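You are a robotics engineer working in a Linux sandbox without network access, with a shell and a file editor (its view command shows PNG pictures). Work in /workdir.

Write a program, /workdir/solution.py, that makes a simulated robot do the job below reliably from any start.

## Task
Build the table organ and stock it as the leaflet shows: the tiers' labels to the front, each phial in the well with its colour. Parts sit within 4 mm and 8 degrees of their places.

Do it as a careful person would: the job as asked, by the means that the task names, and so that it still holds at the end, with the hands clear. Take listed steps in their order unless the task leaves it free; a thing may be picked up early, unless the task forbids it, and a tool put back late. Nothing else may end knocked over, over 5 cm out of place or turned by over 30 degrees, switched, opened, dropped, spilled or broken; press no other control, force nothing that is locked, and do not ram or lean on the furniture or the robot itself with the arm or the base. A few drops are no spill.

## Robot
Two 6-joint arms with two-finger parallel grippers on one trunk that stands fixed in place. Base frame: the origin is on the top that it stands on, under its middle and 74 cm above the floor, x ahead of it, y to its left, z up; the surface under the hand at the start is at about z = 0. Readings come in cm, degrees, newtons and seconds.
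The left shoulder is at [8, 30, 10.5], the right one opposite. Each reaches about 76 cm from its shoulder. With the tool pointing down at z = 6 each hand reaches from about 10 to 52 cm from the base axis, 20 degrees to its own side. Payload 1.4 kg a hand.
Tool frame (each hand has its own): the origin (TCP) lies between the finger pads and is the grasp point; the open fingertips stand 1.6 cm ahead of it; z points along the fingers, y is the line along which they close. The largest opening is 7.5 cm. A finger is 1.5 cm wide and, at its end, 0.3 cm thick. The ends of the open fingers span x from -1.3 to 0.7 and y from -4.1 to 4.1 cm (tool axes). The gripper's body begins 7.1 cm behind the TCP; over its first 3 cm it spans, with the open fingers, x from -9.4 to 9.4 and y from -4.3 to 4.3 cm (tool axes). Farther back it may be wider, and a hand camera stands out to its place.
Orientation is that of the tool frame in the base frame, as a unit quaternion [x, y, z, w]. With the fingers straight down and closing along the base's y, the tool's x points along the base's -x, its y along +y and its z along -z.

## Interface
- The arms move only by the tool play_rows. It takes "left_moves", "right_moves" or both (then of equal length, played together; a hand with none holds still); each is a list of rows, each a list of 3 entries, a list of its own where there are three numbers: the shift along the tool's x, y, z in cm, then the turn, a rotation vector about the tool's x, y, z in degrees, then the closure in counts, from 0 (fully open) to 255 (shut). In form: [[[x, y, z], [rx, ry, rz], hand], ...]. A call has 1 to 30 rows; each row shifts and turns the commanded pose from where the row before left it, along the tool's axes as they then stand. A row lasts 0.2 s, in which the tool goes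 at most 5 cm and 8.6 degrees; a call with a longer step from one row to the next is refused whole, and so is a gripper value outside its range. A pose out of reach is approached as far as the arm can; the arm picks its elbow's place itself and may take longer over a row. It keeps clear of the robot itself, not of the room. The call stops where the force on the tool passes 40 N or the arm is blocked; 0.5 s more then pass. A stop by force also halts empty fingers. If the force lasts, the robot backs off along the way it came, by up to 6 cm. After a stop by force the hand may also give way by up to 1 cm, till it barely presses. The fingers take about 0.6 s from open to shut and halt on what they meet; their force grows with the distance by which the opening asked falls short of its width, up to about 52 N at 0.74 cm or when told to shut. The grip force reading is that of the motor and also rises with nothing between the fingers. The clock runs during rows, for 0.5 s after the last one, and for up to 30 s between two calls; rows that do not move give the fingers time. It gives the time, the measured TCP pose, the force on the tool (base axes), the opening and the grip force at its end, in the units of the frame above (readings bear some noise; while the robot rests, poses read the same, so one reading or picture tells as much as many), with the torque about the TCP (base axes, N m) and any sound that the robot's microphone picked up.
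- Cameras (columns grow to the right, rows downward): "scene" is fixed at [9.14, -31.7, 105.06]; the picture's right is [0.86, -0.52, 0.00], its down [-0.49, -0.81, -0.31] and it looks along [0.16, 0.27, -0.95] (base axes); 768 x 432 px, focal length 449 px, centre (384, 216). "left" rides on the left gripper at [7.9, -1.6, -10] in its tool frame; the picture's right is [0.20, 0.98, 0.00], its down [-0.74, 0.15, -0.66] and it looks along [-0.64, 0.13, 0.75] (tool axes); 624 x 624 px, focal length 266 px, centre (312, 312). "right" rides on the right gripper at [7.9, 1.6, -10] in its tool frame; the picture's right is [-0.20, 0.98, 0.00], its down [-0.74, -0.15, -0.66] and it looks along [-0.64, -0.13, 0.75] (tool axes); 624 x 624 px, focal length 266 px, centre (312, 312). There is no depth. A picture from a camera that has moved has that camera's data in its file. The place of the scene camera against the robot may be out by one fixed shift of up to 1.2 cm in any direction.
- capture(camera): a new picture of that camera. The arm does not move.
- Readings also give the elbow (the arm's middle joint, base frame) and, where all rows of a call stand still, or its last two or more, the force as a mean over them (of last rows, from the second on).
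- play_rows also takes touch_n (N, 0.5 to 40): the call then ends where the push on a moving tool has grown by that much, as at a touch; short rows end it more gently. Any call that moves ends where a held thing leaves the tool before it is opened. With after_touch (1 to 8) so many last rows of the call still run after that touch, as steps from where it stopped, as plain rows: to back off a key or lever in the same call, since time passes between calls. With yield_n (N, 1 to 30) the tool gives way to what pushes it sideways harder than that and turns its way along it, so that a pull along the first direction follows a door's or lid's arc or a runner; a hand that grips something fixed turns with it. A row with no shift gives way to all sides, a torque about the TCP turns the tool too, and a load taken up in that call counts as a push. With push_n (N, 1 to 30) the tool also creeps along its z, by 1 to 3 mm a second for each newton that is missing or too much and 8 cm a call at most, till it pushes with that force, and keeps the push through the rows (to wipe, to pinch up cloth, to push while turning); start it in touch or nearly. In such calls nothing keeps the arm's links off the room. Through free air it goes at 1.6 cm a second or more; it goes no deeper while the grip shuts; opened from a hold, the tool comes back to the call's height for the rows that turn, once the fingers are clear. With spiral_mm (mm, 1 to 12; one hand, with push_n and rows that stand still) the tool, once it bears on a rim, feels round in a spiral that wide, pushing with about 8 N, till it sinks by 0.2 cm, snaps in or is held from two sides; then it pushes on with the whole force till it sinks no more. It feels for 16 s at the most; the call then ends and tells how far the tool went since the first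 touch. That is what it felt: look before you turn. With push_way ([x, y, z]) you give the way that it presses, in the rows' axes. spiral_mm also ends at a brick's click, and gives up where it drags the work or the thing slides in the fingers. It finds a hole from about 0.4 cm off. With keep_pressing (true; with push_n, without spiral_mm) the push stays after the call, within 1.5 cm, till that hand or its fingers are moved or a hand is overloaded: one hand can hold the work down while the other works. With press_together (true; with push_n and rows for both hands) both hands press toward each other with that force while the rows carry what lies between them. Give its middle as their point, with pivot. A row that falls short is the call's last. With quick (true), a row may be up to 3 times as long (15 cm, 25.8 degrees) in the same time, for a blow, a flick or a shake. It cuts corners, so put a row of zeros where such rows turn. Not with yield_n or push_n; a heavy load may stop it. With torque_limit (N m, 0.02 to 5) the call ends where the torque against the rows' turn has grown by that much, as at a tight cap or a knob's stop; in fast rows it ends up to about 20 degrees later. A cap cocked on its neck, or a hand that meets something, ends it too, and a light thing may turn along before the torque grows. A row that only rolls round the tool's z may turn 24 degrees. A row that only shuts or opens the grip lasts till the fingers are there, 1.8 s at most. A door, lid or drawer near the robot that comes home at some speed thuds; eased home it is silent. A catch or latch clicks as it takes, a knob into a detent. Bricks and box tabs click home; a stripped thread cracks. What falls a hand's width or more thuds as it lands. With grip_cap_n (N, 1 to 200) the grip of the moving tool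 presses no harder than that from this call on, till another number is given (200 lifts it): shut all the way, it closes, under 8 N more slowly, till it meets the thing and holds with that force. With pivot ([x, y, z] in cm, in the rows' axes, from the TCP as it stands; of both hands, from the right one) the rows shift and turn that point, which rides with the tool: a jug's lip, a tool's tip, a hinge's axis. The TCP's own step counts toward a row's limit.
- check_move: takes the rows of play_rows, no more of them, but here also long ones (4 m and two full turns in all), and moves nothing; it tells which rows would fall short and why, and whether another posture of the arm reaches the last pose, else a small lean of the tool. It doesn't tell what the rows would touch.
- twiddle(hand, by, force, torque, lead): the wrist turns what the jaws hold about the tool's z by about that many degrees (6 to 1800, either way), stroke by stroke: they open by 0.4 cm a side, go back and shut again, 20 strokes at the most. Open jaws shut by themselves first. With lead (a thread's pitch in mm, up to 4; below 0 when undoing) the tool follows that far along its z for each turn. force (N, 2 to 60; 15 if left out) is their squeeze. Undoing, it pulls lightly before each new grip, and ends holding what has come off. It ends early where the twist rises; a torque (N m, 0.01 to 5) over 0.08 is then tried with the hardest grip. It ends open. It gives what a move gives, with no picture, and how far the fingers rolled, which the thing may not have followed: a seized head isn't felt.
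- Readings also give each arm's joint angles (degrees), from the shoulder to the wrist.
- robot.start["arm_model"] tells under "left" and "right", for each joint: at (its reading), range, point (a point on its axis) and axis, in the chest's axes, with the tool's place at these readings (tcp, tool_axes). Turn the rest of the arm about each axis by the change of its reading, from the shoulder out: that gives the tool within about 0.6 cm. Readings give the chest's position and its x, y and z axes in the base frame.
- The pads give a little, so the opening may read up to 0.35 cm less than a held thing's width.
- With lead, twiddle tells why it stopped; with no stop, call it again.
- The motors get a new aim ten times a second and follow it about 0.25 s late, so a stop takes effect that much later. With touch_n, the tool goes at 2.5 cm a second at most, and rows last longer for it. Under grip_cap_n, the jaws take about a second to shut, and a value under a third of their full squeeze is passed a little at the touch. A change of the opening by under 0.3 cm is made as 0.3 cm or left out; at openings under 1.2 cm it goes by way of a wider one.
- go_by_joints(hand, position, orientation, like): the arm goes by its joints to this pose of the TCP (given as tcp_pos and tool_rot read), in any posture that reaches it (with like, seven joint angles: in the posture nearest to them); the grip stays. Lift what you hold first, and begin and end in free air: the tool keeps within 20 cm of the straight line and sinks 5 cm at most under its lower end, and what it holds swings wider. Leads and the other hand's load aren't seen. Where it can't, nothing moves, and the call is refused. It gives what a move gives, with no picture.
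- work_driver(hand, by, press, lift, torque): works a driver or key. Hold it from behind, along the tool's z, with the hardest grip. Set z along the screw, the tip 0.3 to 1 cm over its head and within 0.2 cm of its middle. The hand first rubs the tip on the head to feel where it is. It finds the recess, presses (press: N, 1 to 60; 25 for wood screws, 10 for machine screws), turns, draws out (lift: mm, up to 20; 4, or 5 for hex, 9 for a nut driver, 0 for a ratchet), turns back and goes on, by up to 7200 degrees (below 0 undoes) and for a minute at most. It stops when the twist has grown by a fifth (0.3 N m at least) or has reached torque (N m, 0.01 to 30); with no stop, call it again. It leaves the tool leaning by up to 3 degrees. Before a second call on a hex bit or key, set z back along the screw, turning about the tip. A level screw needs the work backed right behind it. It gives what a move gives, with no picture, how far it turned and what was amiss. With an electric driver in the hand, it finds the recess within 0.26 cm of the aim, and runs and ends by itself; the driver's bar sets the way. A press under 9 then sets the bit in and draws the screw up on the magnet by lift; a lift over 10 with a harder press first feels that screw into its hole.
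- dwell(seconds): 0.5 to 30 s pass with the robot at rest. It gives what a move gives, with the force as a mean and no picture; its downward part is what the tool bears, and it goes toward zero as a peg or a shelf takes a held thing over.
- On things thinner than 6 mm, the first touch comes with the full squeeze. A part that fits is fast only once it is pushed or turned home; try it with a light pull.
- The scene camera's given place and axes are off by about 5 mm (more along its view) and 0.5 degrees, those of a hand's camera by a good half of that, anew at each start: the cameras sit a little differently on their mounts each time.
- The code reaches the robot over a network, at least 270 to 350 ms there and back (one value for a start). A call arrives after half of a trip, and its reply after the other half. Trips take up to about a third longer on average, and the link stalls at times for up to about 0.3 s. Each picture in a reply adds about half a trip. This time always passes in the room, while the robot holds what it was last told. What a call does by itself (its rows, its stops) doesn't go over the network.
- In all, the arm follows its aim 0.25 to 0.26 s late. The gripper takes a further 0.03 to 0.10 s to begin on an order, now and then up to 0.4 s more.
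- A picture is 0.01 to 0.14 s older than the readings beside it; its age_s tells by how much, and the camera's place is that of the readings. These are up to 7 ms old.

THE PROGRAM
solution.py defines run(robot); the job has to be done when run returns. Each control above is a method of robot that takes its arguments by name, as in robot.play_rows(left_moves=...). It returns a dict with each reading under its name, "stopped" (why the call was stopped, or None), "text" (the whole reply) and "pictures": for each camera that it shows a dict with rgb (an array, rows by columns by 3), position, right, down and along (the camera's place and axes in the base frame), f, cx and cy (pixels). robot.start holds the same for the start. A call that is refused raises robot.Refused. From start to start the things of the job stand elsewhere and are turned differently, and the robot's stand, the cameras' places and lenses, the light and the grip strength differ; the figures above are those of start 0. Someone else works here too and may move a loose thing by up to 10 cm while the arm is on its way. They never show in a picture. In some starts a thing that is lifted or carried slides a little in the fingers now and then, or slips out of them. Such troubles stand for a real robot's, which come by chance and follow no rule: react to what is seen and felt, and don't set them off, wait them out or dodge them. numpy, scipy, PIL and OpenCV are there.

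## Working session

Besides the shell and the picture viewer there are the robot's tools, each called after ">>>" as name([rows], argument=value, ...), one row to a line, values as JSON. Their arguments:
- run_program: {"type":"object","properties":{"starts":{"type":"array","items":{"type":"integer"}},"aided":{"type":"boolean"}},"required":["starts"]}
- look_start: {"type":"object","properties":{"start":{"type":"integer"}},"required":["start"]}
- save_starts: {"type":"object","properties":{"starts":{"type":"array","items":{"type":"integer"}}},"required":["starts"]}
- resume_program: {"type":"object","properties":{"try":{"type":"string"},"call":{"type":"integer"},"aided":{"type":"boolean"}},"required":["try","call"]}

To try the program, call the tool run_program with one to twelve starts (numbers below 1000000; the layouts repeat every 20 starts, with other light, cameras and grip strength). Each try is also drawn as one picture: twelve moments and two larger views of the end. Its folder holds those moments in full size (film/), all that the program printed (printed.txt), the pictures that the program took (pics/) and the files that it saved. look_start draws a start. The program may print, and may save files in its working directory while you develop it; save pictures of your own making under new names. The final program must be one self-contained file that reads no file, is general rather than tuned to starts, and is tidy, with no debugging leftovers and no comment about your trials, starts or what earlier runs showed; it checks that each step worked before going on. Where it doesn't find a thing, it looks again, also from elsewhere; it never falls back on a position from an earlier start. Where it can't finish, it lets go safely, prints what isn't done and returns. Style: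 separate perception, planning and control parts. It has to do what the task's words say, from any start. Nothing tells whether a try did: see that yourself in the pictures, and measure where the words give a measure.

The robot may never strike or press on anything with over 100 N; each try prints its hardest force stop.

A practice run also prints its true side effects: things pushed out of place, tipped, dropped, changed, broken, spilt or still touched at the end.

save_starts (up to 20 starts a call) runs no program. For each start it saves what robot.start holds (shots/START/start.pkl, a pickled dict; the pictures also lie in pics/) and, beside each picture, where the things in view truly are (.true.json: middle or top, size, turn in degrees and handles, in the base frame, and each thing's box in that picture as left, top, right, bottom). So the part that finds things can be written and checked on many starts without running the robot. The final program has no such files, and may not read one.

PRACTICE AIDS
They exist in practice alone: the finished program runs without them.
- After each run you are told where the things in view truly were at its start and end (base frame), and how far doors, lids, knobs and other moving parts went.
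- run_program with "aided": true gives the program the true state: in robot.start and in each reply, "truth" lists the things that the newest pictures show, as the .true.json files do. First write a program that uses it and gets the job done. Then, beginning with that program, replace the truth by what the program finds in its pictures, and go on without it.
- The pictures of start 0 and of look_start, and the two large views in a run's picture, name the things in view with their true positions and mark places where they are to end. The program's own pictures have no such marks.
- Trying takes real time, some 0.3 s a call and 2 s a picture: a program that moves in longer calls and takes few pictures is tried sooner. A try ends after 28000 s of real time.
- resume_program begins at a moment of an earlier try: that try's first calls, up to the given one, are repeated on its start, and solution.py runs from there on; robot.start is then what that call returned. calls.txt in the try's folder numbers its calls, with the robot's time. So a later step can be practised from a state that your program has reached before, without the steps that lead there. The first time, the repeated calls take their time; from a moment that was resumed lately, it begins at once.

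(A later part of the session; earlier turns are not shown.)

```bash
cd /workdir; cat src/d_perception.py
```

```text
class View:
    """A hand camera at a pose, and the part of its picture that the hand leaves free."""

    def __init__(self, arm):
        self.arm, self.camera = arm, arm.camera()
        self.size, self.focal, self.centre = arm.size, arm.focal, arm.centre
        self.other_hand = arm.other.tool()
        covered = np.zeros(self.size[::-1], np.uint8)
        lens = nudge(arm.mount, arm.errors[MOUNT])
        balls = hand_balls(arm.width, arm.sign)
        fingers = balls[balls[:, 3] == 0, :3]
        for way in (-1, 1):
            for piece in (fingers[:, Z] > -1.5, fingers[:, Z] < -1.3):
                outline = self.project(fingers[piece & (way * fingers[:, Y] >= 0)], lens)
                cv2.fillConvexPoly(covered, cv2.convexHull(outline.astype(np.int32)), 1)
        covered[int(self.project(np.array([[0.6, 0, -6.2]]), lens)[0, 1]):] = 1
        self.free = cv2.dilate(covered, np.ones((11, 11), np.uint8)) == 0
        self.free[:3] = self.free[-3:] = self.free[:, :3] = self.free[:, -3:] = False

    def project(self, points, camera=None):
        seen = carry(inverse(self.camera if camera is None else camera), points)
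        return self.centre + self.focal * seen[..., :2] / np.maximum(seen[..., 2:], 0.3)

    def cells(self, pixels):
        """Row and column indices; what is outside of the picture lands on its border."""
        cells = np.clip(pixels + 0.5, 0, self.size - 1).astype(int)
        return cells[..., 1], cells[..., 0]

    def normals(self, points, tangents, camera=None):
        along = self.project(points + 0.02 * tangents, camera) - self.project(points, camera)
        return unit(along)[..., ::-1] * [1, -1]

    def edge_samples(self, shape, pose, spacing=4):
        """The shape's edge samples, thinned to lie about so many pixels apart."""
        camera = inverse(pose) @ self.camera
        points, tangents = shape.edges_from(camera[:3, 3])
        apart = length(self.project(points + STEP * tangents, camera) - self.project(points, camera))
        kept = np.arange(len(points)) * 0.618034 % 1 < apart / spacing
        return points[kept], tangents[kept]

    def outline_of(self, shape, pose):
        """The edge samples that would show if nothing else were in the way."""
        points = self.edge_samples(shape, pose)[0]
        return points[~shape.hides((inverse(pose) @ self.camera)[:3, 3], points)]


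def tone_of(rgb):
    """Colours in the terms of PAINTS."""
    return np.log(rgb + 25) @ np.float32([[1 / 3, 1, 0], [1 / 3, -1, -1], [1 / 3, 0, 1]])


def paint_miss(tones, name):
    """How unlike the paint the tones are, in standard deviations; gloss and shade may pale or deepen it."""
    brightness, hue = PAINTS[name][0], np.float32(PAINTS[name][1:])
    depth = np.clip(tones[..., 1:] @ hue / (hue @ hue), 0.7, 1.2)
    return np.hypot((tones[..., 0] - brightness) / 0.4, length(tones[..., 1:] - depth[..., None] * hue) / 0.1)


class EdgeField:
    """For eight directions: how much of an edge lies at or near each pixel."""

    def __init__(self, sharp, free):
        self.maps, self.free = {0: sharp * free}, free

    def blurred(self, reach):
        if reach not in self.maps:
            disc = cv2.getStructuringElement(cv2.MORPH_ELLIPSE, (reach + 1, reach + 1))
            self.maps[reach] = np.array([cv2.GaussianBlur(cv2.dilate(sharp, disc), (0, 0), reach / 2)
                                         for sharp in self.maps[0]]) * self.free
        return self.maps[reach]

    def near(self, cells, normals, reach):
        return self.blurred(reach)[(self.direction(normals), *cells)] / 255

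    def without(self, cells, normals, free):
        """The field with these edges rubbed out."""
        known = np.zeros_like(self.maps[0])
        for aside in (-1, 0, 1):
            known[((self.direction(normals) + aside) % 8, *cells)] = 1
        disc = cv2.getStructuringElement(cv2.MORPH_ELLIPSE, (5, 5))
        return EdgeField(self.maps[0] >> 2 * np.array([cv2.dilate(each, disc) for each in known]), free)

    @staticmethod
    def direction(normals):
        return np.rint(np.arctan2(normals[..., 1], normals[..., 0]) * 8 / np.pi).astype(int) % 8


class Picture(View):
    """A picture taken by a hand camera, with the edges and paints in it."""

    def __init__(self, rgb, arm):
        super().__init__(arm)
        self.rgb = cv2.GaussianBlur(rgb.astype(np.float32), (0, 0), 0.6)
        self.tones = tone_of(self.rgb)
        self.paint_maps, self.explained, self.matched = {}, {}, {}

    @cached_property
    def edges(self):
        levels = cv2.GaussianBlur(np.log(self.rgb + 25), (0, 0), 0.7)
        gx, gy = cv2.Sobel(levels, -1, 1, 0) / 8, cv2.Sobel(levels, -1, 0, 1) / 8
        xx, xy, yy = (gx * gx).sum(2), (gx * gy).sum(2), (gy * gy).sum(2)
        slopes = [np.sqrt(abs(xx * c * c + 2 * xy * c * s + yy * s * s))
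                  for c, s in np.float32([(np.cos(a), np.sin(a)) for a in np.arange(8) * np.pi / 8])]
        maps = [np.tanh(np.maximum(slopes[i] - 1.5 * slopes[i - 4] - 0.004, 0) / 0.04) for i in range(8)]
        return EdgeField((255 * np.array(maps)).astype(np.uint8), self.free)

    def paint_map(self, name):
        if name not in self.paint_maps:
            likeness = np.exp(-0.5 * paint_miss(self.tones, name) ** 2)
            self.paint_maps[name] = (255 * likeness).astype(np.uint8)
        return self.paint_maps[name]

    def edges_across(self, pixels, normals, reach):
        """Offsets and strengths of the five strongest edges along each normal."""
        offsets = np.arange(-reach - 1, reach + 1.01, 0.5)
        profile = 0
        for aside in (-1, 0, 1):
            at = (pixels + aside * normals[:, ::-1] * [1, -1])[:, None] + offsets[:, None] * normals[:, None]
            profile = profile + cv2.remap(self.rgb, at.astype(np.float32), None, cv2.INTER_LINEAR,
                                          borderMode=cv2.BORDER_REPLICATE) / 3
        slope = length(profile[:, 2:] - profile[:, :-2])
        before, here, after = slope[:, :-2], slope[:, 1:-1], slope[:, 2:]
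        peak = (here >= before) & (here > after)
        places = offsets[2:-2] + peak * 0.25 * (before - after) / np.minimum(before - 2 * here + after, -1e-6)
        contrast = here / (length(profile[:, 2:-2]) + 40)
        strength = peak * contrast ** 2 / (contrast ** 2 + 0.06 ** 2)
        strongest = np.argsort(-strength, 1)[:, :5]
        return np.take_along_axis(places, strongest, 1), np.take_along_axis(strength, strongest, 1)


class EdgeMatch:
    """The picture's edges near a part's visible edge samples."""

    def __init__(self, picture, pose, points, tangents, reach):
        points, tangents = carry(pose, points), tangents @ pose[:3, :3].T
        pixels, normals = picture.project(points), picture.normals(points, tangents)
        depth = carry(inverse(picture.camera), points)[:, Z:]
        slope = np.c_[picture.focal * normals, -(normals * (pixels - picture.centre)).sum(1)] / depth
        slope = slope @ picture.camera[:3, :3].T
        self.jacobian = np.c_[slope, np.cross(points - pose[:3, 3], slope)]
        self.model_error = 0.02 * picture.focal / depth[:, 0]
        self.places, self.strengths = picture.edges_across(pixels, normals, reach)

    def weigh(self, twist, tolerance):
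        """Where the edges lie once the part has moved by the twist, and how sure each is."""
        miss = (self.places - (self.jacobian @ twist)[:, None]) / np.hypot(tolerance, self.model_error)[:, None]
        weights = self.strengths * np.exp(-0.5 * miss ** 2)
        total = weights.sum(1)
        return (weights * self.places).sum(1) / (total + 1e-9), total / (total + 0.25)


def label_line(face, z):
    """Points along a tier's front (-1) or back (1) face."""
    return np.array([(2.33 * face, y, z) for y in np.arange(-7.5, 7.6, 0.25)])


def transport(source, target):
    """Turns a twist about one point into the same motion about another."""
    matrix = np.eye(6)
    matrix[:3, 3:] = np.cross(np.eye(3), target - source).T
    return matrix


def both_axes(rotation):
    return np.kron(np.eye(2), rotation[:3, :3])


class World:
    """The arms and the things, with the joint uncertainty of all of them."""

    EDGE_BIAS = spread(0.02, 0.12)      # what one picture can't tell about a part's pose

    def __init__(self, start):
        self.arms = [Arm("left", start, 0), Arm("right", start, 30)]
        self.arms[0].other, self.arms[1].other = self.arms[::-1]
        self.things = {name: Thing(name, 60 + 6 * i) for i, name in enumerate(KIT)}
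        self.cov = np.diag(np.r_[Arm.PRIOR, Arm.PRIOR, np.zeros(6 * len(KIT))] ** 2)

    def __getitem__(self, name):
        return self.things[name]

    def known(self):
        return [thing for thing in self.things.values() if thing.local is not None]

    def missing(self):
        return [thing for thing in self.things.values() if thing.local is None or thing.missed]

    def layout(self):
        """The poses of the known things that no hand holds, by name."""
        return {thing.name: thing.pose for thing in self.known() if not thing.holder}

    def rename(self, things, names):
        """Swaps the names among things that are alike."""
        for thing, name in zip(things, names):
            thing.name, self.things[name] = name, thing

    def rewrite(self, slots, rows, noise):
        """Makes these states the linear function of all states that rows gives, plus noise."""
        change = np.eye(len(self.cov))
        change[slots] = rows
        self.cov = change @ self.cov @ change.T
        self.cov[slots, slots] += np.diag(np.square(noise))

    def own_rows(self, slots):
        return np.eye(len(self.cov))[slots]

    def arm_rows(self, arm, camera):
        """The pose of the arm's camera or tool, and its twist as a function of the states."""
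        probes = arm.errors + 1e-4 * np.vstack([np.zeros(30), np.eye(30)])
        poses = arm.camera(probes) if camera else arm.tool(errors=probes)
        return poses[0], twist_between(poses[0], poses[1:]).T / 1e-4 @ self.own_rows(arm.slots)

    def thing_rows(self, thing):
        if not thing.holder:
            return self.own_rows(thing.slots)
        tool, rows = self.arm_rows(thing.holder, False)
        return (transport(tool[:3, 3], thing.pose[:3, 3]) @ rows
                + both_axes(tool) @ self.own_rows(thing.slots))

    def age(self, arm):
        """The slack of a joint is drawn anew as the joint turns."""
        kept = np.exp(-abs(arm.joints - arm.seen_at) / 12 - 0.01)
        slots = slice(arm.slots.start + SLACK.start, arm.slots.stop)
        self.rewrite(slots, kept[:, None] * self.own_rows(slots), Arm.SLACK_SPREAD * np.sqrt(1 - kept ** 2))
        arm.errors[SLACK] *= kept
        arm.seen_at = arm.joints

    def put(self, thing, pose, doubt):
        """Starts a thing afresh at this pose."""
        thing.local = inverse(thing.holder.tool()) @ pose if thing.holder else pose
        thing.missed, thing.fell_at, thing.seated, thing.label_votes = False, None, False, 0
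        self.rewrite(thing.slots, 0, doubt)

    def loosen(self, thing, doubt):
        """The thing may have moved by this much; a held one turns about the grip."""
        lever = transport(np.zeros(3), thing.local[:3, 3]) if thing.holder else np.eye(6)
        self.cov[thing.slots, thing.slots] += lever @ np.diag(doubt ** 2) @ lever.T

    def correct(self, change):
        for arm in self.arms:
            arm.errors += change[arm.slots]
        for thing in self.known():
            thing.local = nudge(thing.local, change[thing.slots])

    def assume(self, rows, values, doubt):
        """Takes in that rows times the states' errors has these values."""
        gain = self.cov @ rows.T @ np.linalg.inv(rows @ self.cov @ rows.T + np.diag(np.square(doubt)))
        self.correct(gain @ values)
        self.cov -= gain @ rows @ self.cov

    def attach(self, thing, arm, held):
        """The fingers have shut on the thing, and drawn it into the plane of the pose held."""
        self.age(arm)
        tool, rows = self.arm_rows(arm, False)
        rows = self.own_rows(thing.slots) - transport(tool[:3, 3], thing.pose[:3, 3]) @ rows
        self.rewrite(thing.slots, both_axes(tool).T @ rows, np.zeros(6))
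        thing.local, thing.holder, arm.load = inverse(tool) @ thing.pose, arm, thing
        self.loosen(thing, spread((0.04, 0.5, 0.04), (3, 0.4, 3)))
        drawn = [1, 3, 5]
        about_grip = transport(thing.local[:3, 3], np.zeros(3))[drawn]
        self.assume(about_grip @ self.own_rows(thing.slots),
                    about_grip @ twist_between(thing.local, held), spread(0.08, 0.6)[drawn])

    def detach(self, thing, doubt):
        arm = thing.holder
        self.age(arm)
        self.rewrite(thing.slots, self.thing_rows(thing), doubt)
        thing.local, thing.holder, arm.load = thing.pose, None, None

    def lose(self, thing):
        """The thing has fallen out of the hand."""
        thing.fell_at = carry(thing.pose, thing.shape.middle[None])[0]
        thing.holder.load = thing.holder = thing.local = None

    def visible(self, view, points, without=None):
        """Which points are in view, and hidden neither by a hand nor by a known thing."""
        seen = view.free[view.cells(view.project(points))]
        solids = [(thing.shape, thing.pose) for thing in self.known() if thing is not without]
        for shape, pose in solids + [(IDLE_HAND, view.other_hand)]:
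            if seen.any():
                back = inverse(pose)
                seen[seen] = ~shape.hides((back @ view.camera)[:3, 3], carry(back, points[seen]))
        return seen

    def samples(self, view, thing):
        pose = thing.pose
        points, tangents = view.edge_samples(thing.shape, pose)
        seen = self.visible(view, carry(pose, points))
        return points[seen], tangents[seen]

    def relative_rows(self, picture, things):
        """The things' twists as the camera sees them, as a function of the states."""
        camera, rows = self.arm_rows(picture.arm, True)
        return np.vstack([self.thing_rows(thing) - transport(camera[:3, 3], thing.pose[:3, 3]) @ rows
                          for thing in things])

    def align(self, picture, samples, held):
        """A first guess of the states' errors, from a search over the likely poses of what
        the camera's hand holds, or of all the rest."""
        things = [thing for thing in samples if (thing.holder is picture.arm) == held]
        if not things:
            return np.zeros(len(self.cov))
        anchor = max(things, key=lambda thing: len(samples[thing][0]))
        rows = self.relative_rows(picture, [anchor])
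        doubt = rows @ self.cov @ rows.T + np.diag(self.EDGE_BIAS ** 2)
        points = np.vstack([carry(thing.pose, samples[thing][0]) for thing in things])
        tangents = np.vstack([samples[thing][1] @ thing.pose[:3, :3].T for thing in things])
        chosen = RANDOM.permutation(len(points))[:300]
        points, normals = points[chosen], picture.normals(points[chosen], tangents[chosen])
        pose, root = anchor.pose, np.linalg.cholesky(doubt)

        def pixels(draws):
            return picture.project(carry(nudge(pose, draws @ root.T) @ inverse(pose), points))

        draws = 1.5 * RANDOM.normal(size=(1200, 6))
        blur = np.median(length(pixels(draws[:40]) - picture.project(points)))
        if blur < 2:
            return np.zeros(len(self.cov))
        for reach in [8] * (2 if blur > 8 else 0) + [4, 4, 2, 2]:
            scores = picture.edges.near(picture.cells(pixels(draws)), normals, reach).mean(1) - 0.001 * length(draws) ** 2
            elite = draws[np.argsort(-scores)[:30]]
            draws = np.vstack([elite, elite[RANDOM.integers(30, size=400)] + RANDOM.normal(size=(400, 6))
                               @ np.linalg.cholesky(0.4 * np.cov(elite.T) + 0.003 * np.eye(6)).T])
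        return self.cov @ rows.T @ np.linalg.solve(doubt, root @ elite[0])

    def fit(self, picture, samples, change):
        """Fits the things' edges, starting from a change of the states.

        Returns the change, the covariance after it, and how well each thing's edges match.
        """
        things = list(samples)
        rows = self.relative_rows(picture, things)
        doubt = rows @ self.cov @ rows.T + np.diag(np.tile(self.EDGE_BIAS ** 2, len(things)))
        twists = rows @ change
        poses = [thing.pose for thing in things]
        blocks = [slice(6 * i, 6 * i + 6) for i in range(len(things))]
        for tolerances in ((3, 3, 2.3, 2.3, 1.7, 1.7, 1.3), (1.3, 1, 1, 0.8, 0.8, 0.8)):
            begin = twists
            matches = [EdgeMatch(picture, nudge(pose, begin[block]), *samples[thing], 2 * tolerances[0] + 2)
                       for thing, pose, block in zip(things, poses, blocks)]
            for tolerance in tolerances:
                information, pull, quality = np.zeros(doubt.shape), np.zeros(len(doubt)), {}
                for thing, match, block in zip(things, matches, blocks):
                    places, weights = match.weigh((twists - begin)[block], tolerance)
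                    weighted = match.jacobian.T * weights / (1 + match.model_error ** 2)
                    information[block, block] = weighted @ match.jacobian
                    pull[block] = weighted @ (places + match.jacobian @ begin[block])
                    quality[thing] = weights.mean()
                solved = np.linalg.inv(np.eye(len(doubt)) + information @ doubt)
                twists = doubt @ solved @ pull
        gain = self.cov @ rows.T @ solved
        return gain @ pull, self.cov - gain @ information @ rows @ self.cov, quality

    def allow_for_slide(self, picture, thing):
        """Loosens a held thing's pose if it fits the picture better well away from where it was."""
        samples, before = {thing: self.samples(picture, thing)}, self.cov.copy()
        if len(samples[thing][0]) < 12:
            return
        quality = self.fit(picture, samples, np.zeros(len(before)))[2][thing]
        self.loosen(thing, SLIDE)
        change, _, loose = self.fit(picture, samples, self.align(picture, samples, True))
        corners = thing.shape.corners
        moved = length(carry(nudge(thing.local, change[thing.slots]), corners) - carry(thing.local, corners))
        if moved.max() > 0.3 and loose[thing] > max(quality + 0.01, MATCHED):
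            log("  SLID", thing.name, round(moved.max(), 2), round(quality, 2), round(loose[thing], 2), change[thing.slots] * [1, 1, 1, 57, 57, 57])  #DEV
            thing.local = nudge(thing.local, change[thing.slots])
        else:
            self.cov = before

    def observe(self, picture):
        """Takes a picture in, and notes in it which things it bore out."""
        self.age(picture.arm)
        picture.camera = picture.arm.camera()
        if picture.arm.load:
            self.allow_for_slide(picture, picture.arm.load)
        samples = {thing: self.samples(picture, thing) for thing in self.known()}
        samples = {thing: seen for thing, seen in samples.items() if len(seen[0]) >= 12}
        picture.counts, picture.quality = {thing: len(seen[0]) for thing, seen in samples.items()}, {}  #DEV
        if not samples:
            return
        guess = self.align(picture, samples, False) + self.align(picture, samples, True)
        change, cov, quality = self.fit(picture, samples, guess)
        picture.quality = quality  #DEV
        picture.matched = {thing: seen for thing, seen in samples.items()
                           if quality[thing] > MATCHED - 0.1 * (thing.shape is BOARD)}
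        if picture.matched:
            if len(picture.matched) < len(samples):
                change, cov, _ = self.fit(picture, picture.matched, change)
            self.correct(change)
            self.cov = (cov + cov.T) / 2
        picture.camera = picture.arm.camera()
        for thing, (points, _) in samples.items():
            if thing.shape in (BOARD, LEAFLET) or thing.holder:
                continue
            if len(points) >= 30 and len(points) > 0.5 * len(picture.outline_of(thing.shape, thing.pose)):
                thing.missed = quality[thing] < MATCHED + 0.07 * thing.missed
        for thing in picture.matched:
            self.read_colours(picture, thing)

    def read_colours(self, picture, thing):
        if thing.shape is TIER:
            self.read_label(picture, thing)
        elif thing.shape is PHIAL and not thing.holder:
            cap = carry(thing.pose, PHIAL.spots[np.array(PHIAL.paints) == "own"])
            tones = picture.tones[picture.cells(picture.project(cap[self.visible(picture, cap)]))]
            if len(tones) >= 8:
                thing.cap_misses.append([np.minimum(paint_miss(tones, COLOURS[name]), 4).mean() for name in WELLS])

    def read_label(self, picture, tier):
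        """The label makes one long face ripple in colour; turns the tier round if that is its back."""
        for face in (-1, 1):
            low, middle, high = (carry(tier.pose, label_line(face, z)) for z in (0.35, 0.85, 1.35))
            height = (picture.project(high) - picture.project(low)) * picture.normals(middle, tier.pose[:3, Y])
            seen = self.visible(picture, low) & self.visible(picture, high) & (abs(height.sum(1)) > 4)
            if seen.mean() > 0.5:
                tones = picture.tones[picture.cells(picture.project(middle[seen]))]
                ripple = np.percentile(length(tones[3:] - tones[:-3]), 70)
                vote = int(ripple > 0.11) - int(ripple < 0.07)
                tier.label_votes = min(tier.label_votes - face * vote, 3)
        if tier.label_votes < 0:
            tier.local, tier.label_votes = tier.local @ turn(Z, 180), -tier.label_votes

    def sort_phials(self):
        """Gives the phials that are still loose the names that suit their caps best."""
        loose = [self[name] for name in WELLS if not self[name].seated]
        columns = [list(WELLS).index(thing.name) for thing in loose]
        misses = [np.mean(thing.cap_misses or np.zeros((1, len(WELLS))), 0)[columns] for thing in loose]
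        if loose:
            self.rename(loose, [loose[i].name for i in linear_sum_assignment(misses)[1]])

    def sight_fingers(self, picture):
        """Finds how the camera sits on its mount, from the outline of the open fingers."""
        arm, outline = picture.arm, finger_outline(picture.arm.width)
        twist, doubt = np.zeros(6), np.diag(spread(0.3, 0.25) ** 2)
        picture.camera = lens = nudge(arm.mount, arm.errors[MOUNT])
        for tolerance in (6, 5, 4, 3, 2, 1.5, 1, 1, 0.8):
            match = EdgeMatch(picture, nudge(np.eye(4), twist), outline.points[::2], outline.tangents[::2],
                              2 * tolerance + 2)
            begin = twist
            for _ in range(3):
                places, weights = match.weigh(twist - begin, tolerance)
                weighted = match.jacobian.T * weights
                twist = np.linalg.solve(weighted @ match.jacobian + np.linalg.inv(doubt),
                                        weighted @ (places + match.jacobian @ begin))
        if weights.mean() > MATCHED:
            rows = -transport(lens[:3, 3], np.zeros(3)) @ self.own_rows(arm.slots)[MOUNT]
            self.assume(rows[:3], twist[:3], np.full(3, 0.06))
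        picture.camera = arm.camera()
        log("fingers", arm.name, round(weights.mean(), 2), twist[:3])  #DEV
```

```bash
cd /workdir; cat src/d_search.py
```

```text
# ======================================================================================
# Perception: finding things
# ======================================================================================

BEARINGS = unit(RANDOM.normal(size=(400, 3)))
FOUND = 0.78        # the rating that a pose needs


def in_work_area(points, extra=0):
    """Which points are in front of the robot and near enough to an arm."""
    ahead, aside = points[:, X] - 6, abs(points[:, Y]) - 30
    return (ahead > 2) & (aside < 35) & (np.hypot(ahead, aside) < 59 + extra)


@lru_cache(maxsize=None)
def aspects(shape):
    """For each bearing from the part: edge samples, their tangents and spots that show from there."""
    def some(shown, count):
        shown = np.flatnonzero(shown) if shown.any() else np.arange(len(shown))
        return shown[((np.arange(count) + 0.5) * len(shown) / count).astype(int)]

    rows = []
    for eye in shape.middle + 30 * BEARINGS:
        points, tangents = shape.edges_from(eye)
        edges = some(~shape.hides(eye, points), 20 + int(4 * shape.radius))
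        rows.append((points[edges], tangents[edges], some(~shape.hides(eye, shape.spots), 14)))
    return [np.array(column) for column in zip(*rows)]


class Search:
    """Looks for one thing in several pictures at once, by trying poses."""

    def __init__(self, world, thing, pictures):
        self.world, self.thing, self.shape, self.pictures = world, thing, thing.shape, pictures
        self.others = [other for other in world.known() if other is not thing and not other.missed]
        names, self.paint_of = np.unique(thing.paints, return_inverse=True)
        self.edges = {picture: self.unexplained(picture) for picture in pictures}
        self.paints = {picture: np.array([picture.paint_map(name) for name in names]) * self.edges[picture].free
                       for picture in pictures}

    def unexplained(self, picture):
        """The picture's edges, but for those of the known things and the leaflet's print."""
        cells, normals = [np.zeros((2, 0), int)], [np.zeros((0, 2))]
        free = picture.free.astype(np.uint8)
        for other in self.others:
            if other.shape is LEAFLET:
                sheet = carry(other.pose, LEAFLET.points)
                sheet = picture.project(sheet[carry(inverse(picture.camera), sheet)[:, Z] > 2])
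                if len(sheet):
                    cv2.fillConvexPoly(free, cv2.convexHull(sheet.astype(np.int32)), 0)
            if other not in picture.explained:
                points, tangents = picture.edge_samples(other.shape, other.pose, 2)
                points, tangents = carry(other.pose, points), tangents @ other.pose[:3, :3].T
                seen = self.world.visible(picture, points)
                picture.explained[other] = (picture.cells(picture.project(points[seen])),
                                            picture.normals(points[seen], tangents[seen]))
            cells.append(picture.explained[other][0])
            normals.append(picture.explained[other][1])
        return picture.edges.without(np.hstack(cells), np.vstack(normals), free > 0)

    def stances(self, count, tumbled):
        """Random attitudes and heights: at rest on the table, the board or the plinth, or any at all."""
        rests = np.array(self.shape.rests)
        rests = rests[RANDOM.integers(len(rests), size=count) * (RANDOM.random(count) < 0.6)]
        heights = RANDOM.choice((0, BOARD_TOP, BOARD_TOP, BOARD_TOP + PLINTH_TOP), count)
        if tumbled:
            lean = RANDOM.choice((0, 0.1, 0.5), (count, 1)) * RANDOM.normal(size=(count, 6)) * [0, 0, 0, 1, 1, 0]
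            rests = self.shape.grounded(nudge(rests, lean))
            heights = np.where(RANDOM.random(count) < 0.3, RANDOM.uniform(0, 12, count), heights)
        return shift(z=heights) @ turn(Z, RANDOM.uniform(0, 360, count)) @ rests

    def guesses(self, poses):
        """Slides each pose sideways till one of its spots lies on a pixel of that spot's paint."""
        found = []
        for picture, some in zip(self.pictures, np.array_split(poses, len(self.pictures))):
            spots = RANDOM.integers(len(self.paint_of), size=len(some))
            pixels = np.zeros((len(some), 2))
            busy = self.edges[picture].blurred(8).max(0) / 255
            for paint, likeness in enumerate(self.paints[picture]):
                sums = np.cumsum((likeness * busy) ** 2)
                drawn = self.paint_of[spots] == paint
                cells = np.searchsorted(sums, sums[-1] * RANDOM.random(drawn.sum()))
                pixels[drawn] = np.transpose(np.unravel_index(cells, likeness.shape)[::-1])
            rays = np.c_[(pixels - picture.centre) / picture.focal, np.ones(len(some))] @ picture.camera[:3, :3].T
            offsets = carry(some, self.shape.spots[spots, None])[:, 0] - picture.camera[:3, 3]
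            slides = rays * offsets[:, Z:] / np.minimum(rays[:, Z:], -0.01) - offsets
            found.append(shift(*slides.T[:2]) @ some)
        return np.concatenate(found)

    def rough(self, poses, reach=None):
        """Scores by the paints, and with a reach by the edges too, as if nothing stood in the way."""
        points, tangents, spots = aspects(self.shape)
        back, paint, edge = inverse(poses), np.array([[0], [0.5]]), np.array([[0], [0.5]])
        for picture in self.pictures:
            cameras, free = back @ picture.camera, self.edges[picture].free
            bearing = (np.float32(cameras[:, :3, 3] - self.shape.middle) @ np.float32(BEARINGS.T)).argmax(1)
            cells = picture.cells(picture.project(self.shape.spots[spots[bearing]], cameras))
            likeness = self.paints[picture][(self.paint_of[spots[bearing]], *cells)] / 255
            paint = paint + [likeness.mean(1), free[cells].mean(1)]
            if reach:
                normals = picture.normals(points[bearing], tangents[bearing], cameras)
                cells = picture.cells(picture.project(points[bearing], cameras))
                edge = edge + [self.edges[picture].near(cells, normals, reach).mean(1), free[cells].mean(1)]
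        return edge[0] / edge[1] + 0.6 * paint[0] / paint[1]

    def possible(self, poses):
        """Which poses keep the part in the work area, and out of the table and of the known things."""
        inside = in_work_area(carry(poses, self.shape.middle[None])[:, 0], 18 * (self.shape is LEAFLET))
        if self.others:
            space = Space([(other.shape, other.pose) for other in self.others])
            inside[inside] = space.gap(poses[inside], np.c_[self.shape.core, 0 * self.shape.core[:, 0]]) > 0
        return inside

    def distinct(self, poses, scores, count, apart):
        """The best poses, with none close to a better one."""
        corners = np.sort(carry(poses, self.shape.corners), 1)
        corners = corners.mean(1, keepdims=True) if self.shape.round else corners
        left, chosen = np.argsort(-scores), []
        while len(left) and len(chosen) < count:
            chosen.append(left[0])
            left = left[(abs(corners[left] - corners[left[0]]).max((1, 2)) > apart)
                        | (poses[left, :3, Z] @ poses[left[0], :3, Z] < 0.9)]
        return poses[chosen]

    def jitter(self, poses, scale):
        """Random neighbours; they turn about the part's middle."""
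        middle = shift(*self.shape.middle)
        return nudge(poses @ middle, scale * RANDOM.normal(size=poses.shape[:-2] + (6,))) @ inverse(middle)

    def climb(self, poses, scale, count, rate):
        """Moves each pose to the best of its neighbours."""
        tried = self.jitter(np.repeat(poses[:, None], count, 1), scale * (np.arange(count) > 0)[:, None])
        scores = rate(tried.reshape(-1, 4, 4)).reshape(-1, count)
        return tried[np.arange(len(poses)), scores.argmax(1)], scores.max(1)

    def rater(self, pose):
        """A function that rates the edges and paints at poses near this one, by what shows of it."""
        shown = []
        for picture in self.pictures:
            points, tangents = picture.edge_samples(self.shape, pose, 5)
            both = np.vstack([points, self.shape.spots])
            seen = self.world.visible(picture, carry(pose, both), self.thing)
            seen &= self.edges[picture].free[picture.cells(picture.project(carry(pose, both)))]
            seen &= ~self.shape.hides((inverse(pose) @ picture.camera)[:3, 3], both)
            edges, spots = np.split(seen, [len(points)])
            normals = picture.normals(points[edges], tangents[edges], inverse(pose) @ picture.camera)
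            shown.append((picture, points[edges], normals, np.flatnonzero(spots)))

        def rate(poses, reach):
            edge, paint = 0, 0
            for picture, points, normals, spots in shown:
                cameras = inverse(poses) @ picture.camera
                edge += self.edges[picture].near(picture.cells(picture.project(points, cameras)),
                                                 normals, reach).sum(-1)
                cells = picture.cells(picture.project(self.shape.spots[spots], cameras))
                paint += self.paints[picture][(self.paint_of[spots], *cells)].sum(-1) / 255
            return (edge / (sum(len(each[1]) for each in shown) + 2 * self.shape.radius),
                    paint / (sum(len(each[3]) for each in shown) + 2))
        return rate

    def best(self, tumbled, seeds=()):
        """The pose that fits best, or None if none fits well."""
        shape = self.shape
        scale = spread(1, 60 / shape.radius) * (0.6 if tumbled else np.array([1, 1, 0, 0, 0, 1]))
        poses = self.guesses(self.stances((20000 if shape.round else 60000) * (1 + tumbled), tumbled))
        poses = poses[self.possible(poses)]
        if not len(poses):
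            return None
        poses = poses[np.argsort(-self.rough(poses))[:8000 * (1 + tumbled)]]
        poses = np.array([*self.distinct(poses, self.rough(poses, 8), 120, 1.5), *seeds])
        for step, reach, kept in ((0.7, 8, 80), (0.5, 8, 50), (0.4, 4, 30), (0.25, 4, 15), (0.2, 4, 6)):
            for _ in range(1 + 2 * tumbled):
                poses, scores = self.climb(poses, step * scale, 30, lambda some: self.rough(some, reach))
            poses = self.distinct(poses, (scores + self.upright(poses)) * self.possible(poses), kept, 0.7)
        best = (FOUND, None)
        tried = []  #DEV
        for pose in poses:
            for steps in (((0.3, 4), (0.2, 4), (0.15, 2)), ((0.1, 2), (0.07, 2), (0.05, 2))) * (1 + tumbled):
                rate = self.rater(pose)
                for step, reach in steps:
                    pose = self.climb(pose[None], step * scale, 60,
                                      lambda some: np.dot((1, 0.4), rate(some, reach)))[0][0]
            edge, paint = rate(pose, 2)
            tried.append((round(edge + 0.4 * paint, 2), round(edge, 2), carry(pose, shape.middle[None])[0], round(np.degrees(np.arctan2(pose[1, 0], pose[0, 0]))), round(pose[2, 2], 2)))  #DEV
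            if edge > 0.55 and edge + 0.4 * paint > FOUND and self.possible(pose[None])[0]:
                best = max(best, (edge + 0.4 * paint + self.upright(pose), pose), key=lambda each: each[0])
        log("  search", self.thing.name, "FOUND" if best[1] is not None else "none", int(tumbled), *max(tried, key=lambda t: t[0]))  #DEV
        return best[1]

    @staticmethod
    def upright(poses):
        """A bonus for standing the right way up."""
        return 0.1 * (poses[..., Z, Z] > 0.8)


def anchor(world, picture):
    """Looks for the plinth; if it shows, it tells where the board is and how the camera is turned."""
    plinth, board = world["plinth"], world["board"]
    seen = Search(world, plinth, [picture]).best(True)
    if seen is None or seen[Z, Z] < 0.98:
        return
    level = shift(*seen[:2, 3], BOARD_TOP) @ turn(Z, np.degrees(np.arctan2(seen[1, 0], seen[0, 0])))
    world.put(plinth, level, spread((4, 4, 0.02), (0.15, 0.15, 8)))
    world.put(board, level, np.zeros(6))
    world.rewrite(board.slots, world.own_rows(plinth.slots), spread((0.15, 0.15, 0.01), (0.03, 0.03, 0.3)))
    world.assume(world.relative_rows(picture, [plinth]), twist_between(level, seen), spread(0.4, 1))
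    world.observe(picture)


def locate(world, thing, pictures, tumbled):
    """Searches the pictures for a missing thing, and puts it where it is found."""
    seeds = [world["board"].pose @ rack for rack in thing.shape.racks] + [thing.pose] * thing.missed
    pose = Search(world, thing, pictures).best(tumbled, seeds)
    if pose is None:
        return
    if thing.missed:
        pose = nearest_twin(thing.shape, pose, thing.pose)
        if length(carry(pose, thing.shape.corners) - carry(thing.pose, thing.shape.corners)).max() < 0.3:
            thing.missed = False
            return
    world.put(thing, pose, TUMBLED if tumbled or thing.missed else STANDING)
    for picture in pictures:
        picture.explained.pop(thing, None)
        world.read_colours(picture, thing)
```

```bash
cd /workdir; cat src/e_planning.py
```

```text
# ======================================================================================
# Planning
# ======================================================================================

# A part's pose, the way up from it, and how deep the part sits in its seat there.
Stand = namedtuple("Stand", "pose lift depth", defaults=[(0, 0, 3), 0])
Move = namedtuple("Move", "thing arm grip start end final")   # start and end are stands

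OPEN = 7.5
FAR = 3.0           # gaps wider than this don't matter
DETOUR = 5.0        # the cost of a move as such
GOOD_PLAN = 13.0    # a plan this cheap is taken without looking further
SHUT_IN = 9.0       # a part whose best grip costs more is hard to get at


class Space:
    """The table and a list of solids (shape, pose) that a hand has to keep off."""

    def __init__(self, solids):
        self.solids = []
        for shape, pose in solids:
            corners = carry(pose, shape.corners)
            self.solids.append((shape, inverse(pose), corners.min(0) - FAR, corners.max(0) + FAR))

    def gap(self, tools, balls):
        """The narrowest gap between the balls and the solids, for each tool pose."""
        points = carry(tools, balls[:, :3]).reshape(-1, 3)
        radii = np.tile(balls[:, 3], len(points) // len(balls))
        lows = np.ascontiguousarray(points.T - radii, np.float32)
        highs = np.ascontiguousarray(points.T + radii, np.float32)
        gaps = np.minimum(lows[Z], FAR)
        for shape, back, low, high in self.solids:
            near = np.flatnonzero((lows[Z] < high[Z]) & (lows[Y] < high[Y]) & (highs[Y] > low[Y])
                                  & (lows[X] < high[X]) & (highs[X] > low[X]))
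            if len(near):
                away = shape.distance(carry(back, points[near])) - radii[near]
                gaps[near] = np.minimum(gaps[near], away)
        return gaps.reshape(tools.shape[:-2] + (len(balls),)).min(-1)


def park_pose(arm):
    return tool_pose((25, -33 * arm.sign, 22), 0, 20)


def solids_of(layout, without=None):
    return [(KIT[name], pose) for name, pose in layout.items() if name != without]


def space_for(world, arm):
    """What the arm has to keep off at present."""
    other = arm.other
    solids = [(FIXTURES, np.eye(4)), (IDLE_HAND, other.tool())]
    if other.load:
        solids.append((other.load.shape, other.load.pose))
    return Space(solids_of(world.layout()) + solids)


def space_in(layout, arm, name):
    """What the arm would have to keep off in this layout to move that part, with the other arm parked."""
    return Space(solids_of(layout, name) + [(FIXTURES, np.eye(4)), (IDLE_HAND, park_pose(arm.other))])


def across_sides(layout, x, z):
    """A pose midway between the same point of both sides, with its y axis through both."""
    right, left = (carry(layout[name], np.array([[x, 0, z]]))[0] for name in SIDE_NAMES)
    across = unit(left - right)
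    forward = unit(np.cross(across, layout["plinth"][:3, Z]))
    return frame(np.c_[forward, across, np.cross(forward, across)], (left + right) / 2)


def seat_of(layout, name):
    """Where a part belongs, from the poses of the parts that carry it."""
    if name in SIDE_NAMES:
        channel = shift(CHANNEL_X, CHANNEL_Y * (2 * SIDE_NAMES.index(name) - 1), PLINTH_TOP)
        return Stand(layout["plinth"] @ channel, (0, 0, 3), CHANNEL_TOP - PLINTH_TOP)
    if name in ROWS:
        step = 2 - list(ROWS).index(name)
        return Stand(across_sides(layout, PIN_XS[step], STEPS[step][1]), (-1.2, 0, 3), PIN_HEIGHT)
    if name in WELLS:
        tier, y = WELLS[name]
        return Stand(layout[tier] @ shift(0, y, WELL_FLOOR), (0, 0, 2.8), TIER_TOP - WELL_FLOOR)
    if name == "crest":
        return Stand(across_sides(layout, FORK_X, FORK_BOTTOM), (0, 0, 3.3), POST_TOP - FORK_BOTTOM)
    return Stand(layout["plinth"] @ shift(RING_X, 0, PLINTH_TOP), (0, 0, 2.4), RING_TOP - PLINTH_TOP)


def is_seated(layout, name, cm, degrees):
    """Whether a part is that near to its seat."""
    if not all(each in layout for each in (name, *CARRIERS[name])):
        return False
    shape, pose = KIT[name], layout[name]
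    seat = nearest_twin(shape, seat_of(layout, name).pose, pose)
    return (length(carry(pose, shape.keys) - carry(seat, shape.keys)).max() < cm
            and np.degrees(length(twist_between(seat, pose)[3:])) < degrees)


def nearest_twin(shape, pose, near):
    """Of the poses that look the same as this one, the one that is turned most like near."""
    if shape.round:
        axes = pose[:3, :3].T @ near[:3, :3]
        return pose @ turn(Z, np.degrees(np.arctan2(axes[1, 0] - axes[0, 1], axes[0, 0] + axes[1, 1])))
    twins = pose @ shape.twins
    return twins[length(twist_between(twins, near)[:, 3:]).argmin()]


def strain(arm, joints):
    """Cost of a posture: a stretched arm, a wrist bent far sideways, a joint near its end."""
    return ((np.maximum(60 - joints[..., 2], 0) / 15) ** 2 + ((joints[..., 4] - 90) / 35) ** 2
            + (np.maximum(10 - arm.linkage.margin(joints), 0) / 8) ** 2)


def arm_gap(arm, space, joints, tools, balls):
    """The narrowest gap of the hand's balls and of the forearm."""
    links = arm.linkage.links(joints)[0]
    along = np.linspace(0, 1, 5)[:, None]
    forearm = links[..., 1:2, :] * (1 - along) + links[..., 2:3, :] * along
    places = (shift(*arm.linkage.foot) @ turn(Z, arm.sign * joints[..., :1])
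              @ shift(forearm[..., 0], 0, forearm[..., 1]))
    return np.minimum(space.gap(tools, balls), space.gap(places, np.array([[0, 0, 0, 4.0]])).min(-1))


def grip_costs(arm, space, shape, stand, grips):
    """For each grip of a part at this stand: its cost, and the twin pose that is best for it."""
    poses = stand.pose @ shape.twins
    tools = poses[:, None] @ np.array([grip.pose for grip in grips])
    aways = np.array([grip.away for grip in grips], float)
    openings = np.array([grip.opening for grip in grips])
    costs = np.full(tools.shape[:2], np.inf)
    likely = (tools[..., Z, Z] < 0.1) & (tools[..., Z, 3] - 11 * tools[..., Z, Z] > 8)
    likely &= arm.linkage.margin(arm.linkage.backward(tools)) > -8
    for opening in set(openings):
        twin, grip = np.nonzero(likely & (openings == opening))
        if not len(twin):
            continue
        at, away = tools[twin, grip], aways[grip].T
        stops = np.stack([at, at @ shift(*away / 2), at @ shift(*away), shift(*stand.lift) @ at], 1)
        joints = arm.joints_for(stops, 1)
        fit = arm.linkage.margin(joints).min(1) > 1
        if not fit.any():
            continue
        balls = hand_balls(opening, arm.sign)
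        own = Space([(shape, stand.pose)]).gap(at[fit], balls[balls[:, Z] < -1])
        gap = np.minimum(arm_gap(arm, space, joints[fit], stops[fit], balls).min(1), 2 * own)
        cost = strain(arm, joints[fit]).max(1) + (np.maximum(1.3 - gap, 0) / 0.5) ** 2
        costs[twin[fit], grip[fit]] = np.where(gap > 0.15, cost, np.inf)
    return costs.min(0) + [grip.cost / 2 for grip in grips], poses[costs.argmin(0)]


def ease_of_grip(world, layout, name):
    """The cost of the best grip on a part in this layout."""
    shape = KIT[name]
    return min(grip_costs(arm, space_in(layout, arm, name), shape, Stand(layout[name]), shape.grips)[0].min()
               for arm in world.arms)


def free_stands(layout, thing, apart):
    """Clear places where a part can be set down: its racks, then others in random order."""
    shape, board = thing.shape, layout["board"]
    loose = Space([solid for solid in solids_of(layout, thing.name) if solid[0] is not BOARD])
    low, high = BOARD.boxes[0, :, :2]
    stands = []
    for rest in shape.rests:
        if rest is not shape.rests[0] and rest[Z, :3] @ thing.pose[Z, :3] < 0.7 and not (
                shape.round and thing.pose[Z, Z] < 0.7):
            continue
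        outline = carry(rest, shape.points[::len(shape.points) // 40]) * [1, 1, 0]
        x, y = RANDOM.uniform(low - (4, 12), high + (0, 12), (int(300 * shape.radius ** 2), 2)).T
        places = shift(x, y) @ turn(Z, 15 * RANDOM.integers(24, size=len(x)))
        rim = carry(places, outline)[..., :2]
        on_board = ((rim > low + 0.3) & (rim < high - 0.3)).all((1, 2))
        beside = ((rim < low - 1) | (rim > high + 1)).all(1).any(1) & (rim > low - (6, 16)).all((1, 2))
        beside &= (rim < high + (0, 16)).all((1, 2))
        places = board @ (shift(z=-BOARD_TOP * beside) @ places)[on_board | beside]
        balls = np.c_[outline + [0, 0, 1.12], np.zeros(len(outline))]
        clear = Space(solids_of(layout, thing.name)).gap(places, balls) > 1.1
        clear &= loose.gap(shift(z=2) @ places, balls) > apart
        stands += [Stand(place @ rest) for place in places[clear]]
    racks = [board @ rack for rack in shape.racks]
    return ([Stand(rack) for rack in racks if loose.gap(rack, shape.hull) > 0.9]
            + [stands[i] for i in RANDOM.permutation(len(stands))])


def plan_move(world, thing, later=None, whim=0.0):
    """The next move that brings a part toward its seat, or None.

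    Where no good grip serves both ends, the way leads over free places. With a later layout, the
    move only sets the part aside, where it can be taken on from then. Whim varies the choice of grip.
    """
    shape, name, now = thing.shape, thing.name, world.layout()
    layouts = [now, later] if later else [now]
    spaces = [[space_in(layout, arm, name) for arm in world.arms] for layout in layouts]
    whims = RANDOM.uniform(0, whim, (2, len(shape.grips)))
    goal = seat_of(layouts[-1], name)
    start = Stand(thing.pose)
    if length(goal.pose[:3, 3] - thing.pose[:3, 3]) < goal.depth + 1:
        start = goal._replace(pose=thing.pose)
    stands, costs, poses, spare, batch = [], [], [], None, [start, goal]
    while True:
        for stand in batch:
            found = [[grip_costs(arm, space, shape, stand, shape.grips) for arm, space in zip(world.arms, pair)]
                     for pair in spaces]
            stands.append(stand)
            costs.append([[cost for cost, _ in pair] for pair in found])
            poses.append([pose for _, pose in found[0]])
        first, then = np.array(costs)[:, 0] + whims, np.array(costs)[:, -1]
        if not (np.isfinite(first[0]).any() and np.isfinite(then[1]).any()):
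            return None
        legs = (then[:, None] + then[None]).min((2, 3)) + DETOUR
        to_goal = np.where(np.arange(len(stands)) == 1, 0, np.inf)
        for _ in range(3):
            to_goal = np.minimum(to_goal, (legs + to_goal).min(1))
        totals = (first[0] + first).min((1, 2)) + DETOUR + to_goal
        totals[:2 if later else 1] = np.inf
        if totals.min() <= GOOD_PLAN + whim + 0.15 * (len(stands) - 2) or len(stands) > 250:
            break
        spare = free_stands(now, thing, 2.8 if later else 1.1) if spare is None else spare
        if not spare:
            break
        batch, spare = spare[:30], spare[30:]
    end = totals.argmin()
    if not np.isfinite(totals[end]):
        return None
    arm, grip = np.unravel_index((first[0] + first[end]).argmin(), first[0].shape)
    return Move(thing, world.arms[arm], shape.grips[grip], start._replace(pose=poses[0][arm][grip]),
                stands[end]._replace(pose=poses[end][arm][grip]), end == 1)


def plan_step(world, names, whim):
    """The next move toward seating the first of these parts, or None.

    A later part that would be shut in by then, or one that is in the way now, is set aside first.
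    """
    now = world.layout()
    later, laters = dict(now), {}
    for name in names:
        laters[name] = dict(later)
        later[name] = seat_of(later, name).pose
    for name in names[1:]:
        if length(now[name][:2, 3] - now["plinth"][:2, 3]) < 24:
            cost = ease_of_grip(world, laters[name], name)
            if cost > SHUT_IN and ease_of_grip(world, now, name) < cost - 3:
                move = plan_move(world, world[name], laters[name])
                if move:
                    return move
    move = plan_move(world, world[names[0]], whim=whim)
    for name in sorted(names[1:], key=lambda name: length(now[name][:3, 3] - now[names[0]][:3, 3]))[:4]:
        rest = {other: pose for other, pose in now.items() if other != name}
        if not move and ease_of_grip(world, now, names[0]) == np.inf > ease_of_grip(world, rest, names[0]):
            move = plan_move(world, world[name], laters[name])
    return move


def plan_set_down(world, move):
    """Moves that would take the held part of a failed move out of the hand, best first."""
    thing, arm, layout = move.thing, move.arm, world.layout()
    space, grip = space_in(layout, arm, thing.name), move.grip._replace(pose=inverse(thing.local))
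    stands = [move.start._replace(depth=0), *free_stands(layout, thing, 1.1)[:150], move.end]
    options = []
    for stand in stands:
        (cost,), (pose,) = grip_costs(arm, space, thing.shape, stand, [grip])
        if cost < np.inf:
            final = move.final and stand is move.end
            cost += 5 * (stand is not stands[0]) + 100 * (stand is move.end)
            options.append((cost, move._replace(end=stand._replace(pose=pose), final=final)))
    return [option for _, option in sorted(options, key=lambda option: option[0])]


def plan_path(arm, space, goal, balls):
    """Joint angles along a smooth, clear path to the goal angles, or None."""
    start = arm.joints
    t = np.linspace(0, 1, 26)[:, None]
    blend = np.hstack([(1 - t) ** 3, 3 * t * (1 - t) ** 2, 3 * t * t * (1 - t), t ** 3])
    end_gaps = space.gap(arm.tool(np.array([start, goal])), balls)
    ends = inverse(arm.linkage.forward(np.array([start, goal]))) @ arm.tool(np.array([start, goal]))
    offsets = nudge(ends[0], t * twist_between(*ends))

    def judge(bends):
        knots = np.stack([0 * bends[:, 0] + start, bends[:, 0], bends[:, 1], 0 * bends[:, 0] + goal], 1)
        paths = blend @ knots
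        tools = arm.linkage.forward(paths) @ offsets
        steps = length(np.diff(tools[..., :3, 3], axis=1)) + 0.15 * length(np.diff(paths, axis=1))
        gone = np.c_[np.zeros(len(paths)), np.cumsum(steps, 1)]
        needed = np.minimum(end_gaps[0] + 0.15 * gone, end_gaps[1] + 0.15 * (gone[:, -1:] - gone))
        lack = np.maximum(np.minimum(needed, 2.5) - arm_gap(arm, space, paths, tools, balls), 0)
        beyond = np.maximum(-arm.linkage.margin(paths) + np.minimum(arm.linkage.margin(start), 0), 0)
        cost = gone[:, -1] + 60 * (lack ** 2).sum(1) + 60 * lack.max(1) + 20 * beyond.sum(1)
        slack = np.clip(0.6 * needed, 0.15, 1.3)
        return paths, cost, (lack < slack).all(1) & (beyond.max(1) < 1), lack.max(1)

    mean = np.array([start + (goal - start) / 3, start + 2 * (goal - start) / 3])
    paths, cost, clear, lack = judge(mean[None])
    if clear[0] and lack[0] < 0.15:
        return paths[0]
    best = (cost[0], paths[0]) if clear[0] else (np.inf, None)
    scale = np.tile([6.0, 14, 14, 14, 8, 10], (2, 1))
    mean = mean + [0, -8, -6, 0, 0, 0]
    for attempt in range(14):
        bends = mean + scale * RANDOM.normal(size=(40, 2, 6))
        bends[0] = mean
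        paths, cost, clear, lack = judge(bends)
        for i in np.flatnonzero(clear):
            best = min(best, (cost[i], paths[i]), key=lambda path: path[0])
        if (clear & (lack < 0.25)).any() and attempt >= 1 or best[1] is not None and attempt >= 5:
            break
        elite = bends[np.argsort(cost)[:7]]
        mean, scale = elite.mean(0), 0.5 * scale + 0.55 * elite.std(0)
    return best[1]


def plan_view(world, arms, points, floor, normals=None):
    """The arm and its clear tool pose, above the floor, that show the points best; or None.

    With normals, the points lie on faces, which are to be seen squarely.
    """
    best = (0, None)
    for arm in arms:
        count, balls = 800, hand_balls(max(arm.width, 4), arm.sign)
        aims = points[RANDOM.integers(len(points), size=count)]
        distance = RANDOM.uniform(18, 36, count)
        sight = arm.mount[:3, 3] + distance[:, None] * (arm.mount[:3, :3] @ unit(np.array([0, -0.35, 1])))
        tools = tool_pose(aims.T, RANDOM.uniform(-110, 110, count), RANDOM.uniform(0, 60, count))
        tools = tools @ shift(*-sight.T)
        joints = arm.joints_for(tools, 1)
        costs = strain(arm, joints) + length(joints - arm.joints) / 80
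        lowest = (carry(tools, balls[:, :3])[..., Z] - balls[:, 3]).min(1)
        fit = np.flatnonzero((arm.linkage.margin(joints) > 4) & (lowest > floor) & (costs < 7))
        if len(fit):
            space = space_for(world, arm) if arm.other.load else space_in(world.layout(), arm, None)
            fit = fit[arm_gap(arm, space, joints[fit], tools[fit], balls) > 0.95 * FAR][:40]
        view = View(arm)
        if not arm.other.load:
            view.other_hand = park_pose(arm.other)
        for i in fit:
            view.camera = tools[i] @ arm.mount
            rays = view.camera[:3, 3] - points
            worth = world.visible(view, points) / np.maximum(length(rays), 25)
            if normals is not None:
                worth *= np.clip((unit(rays) * normals).sum(1), 0, 0.6)
            best = max(best, (worth.sum() / (1 + costs[i] / 8), (arm, tools[i])), key=lambda option: option[0])
    return best[1]
```

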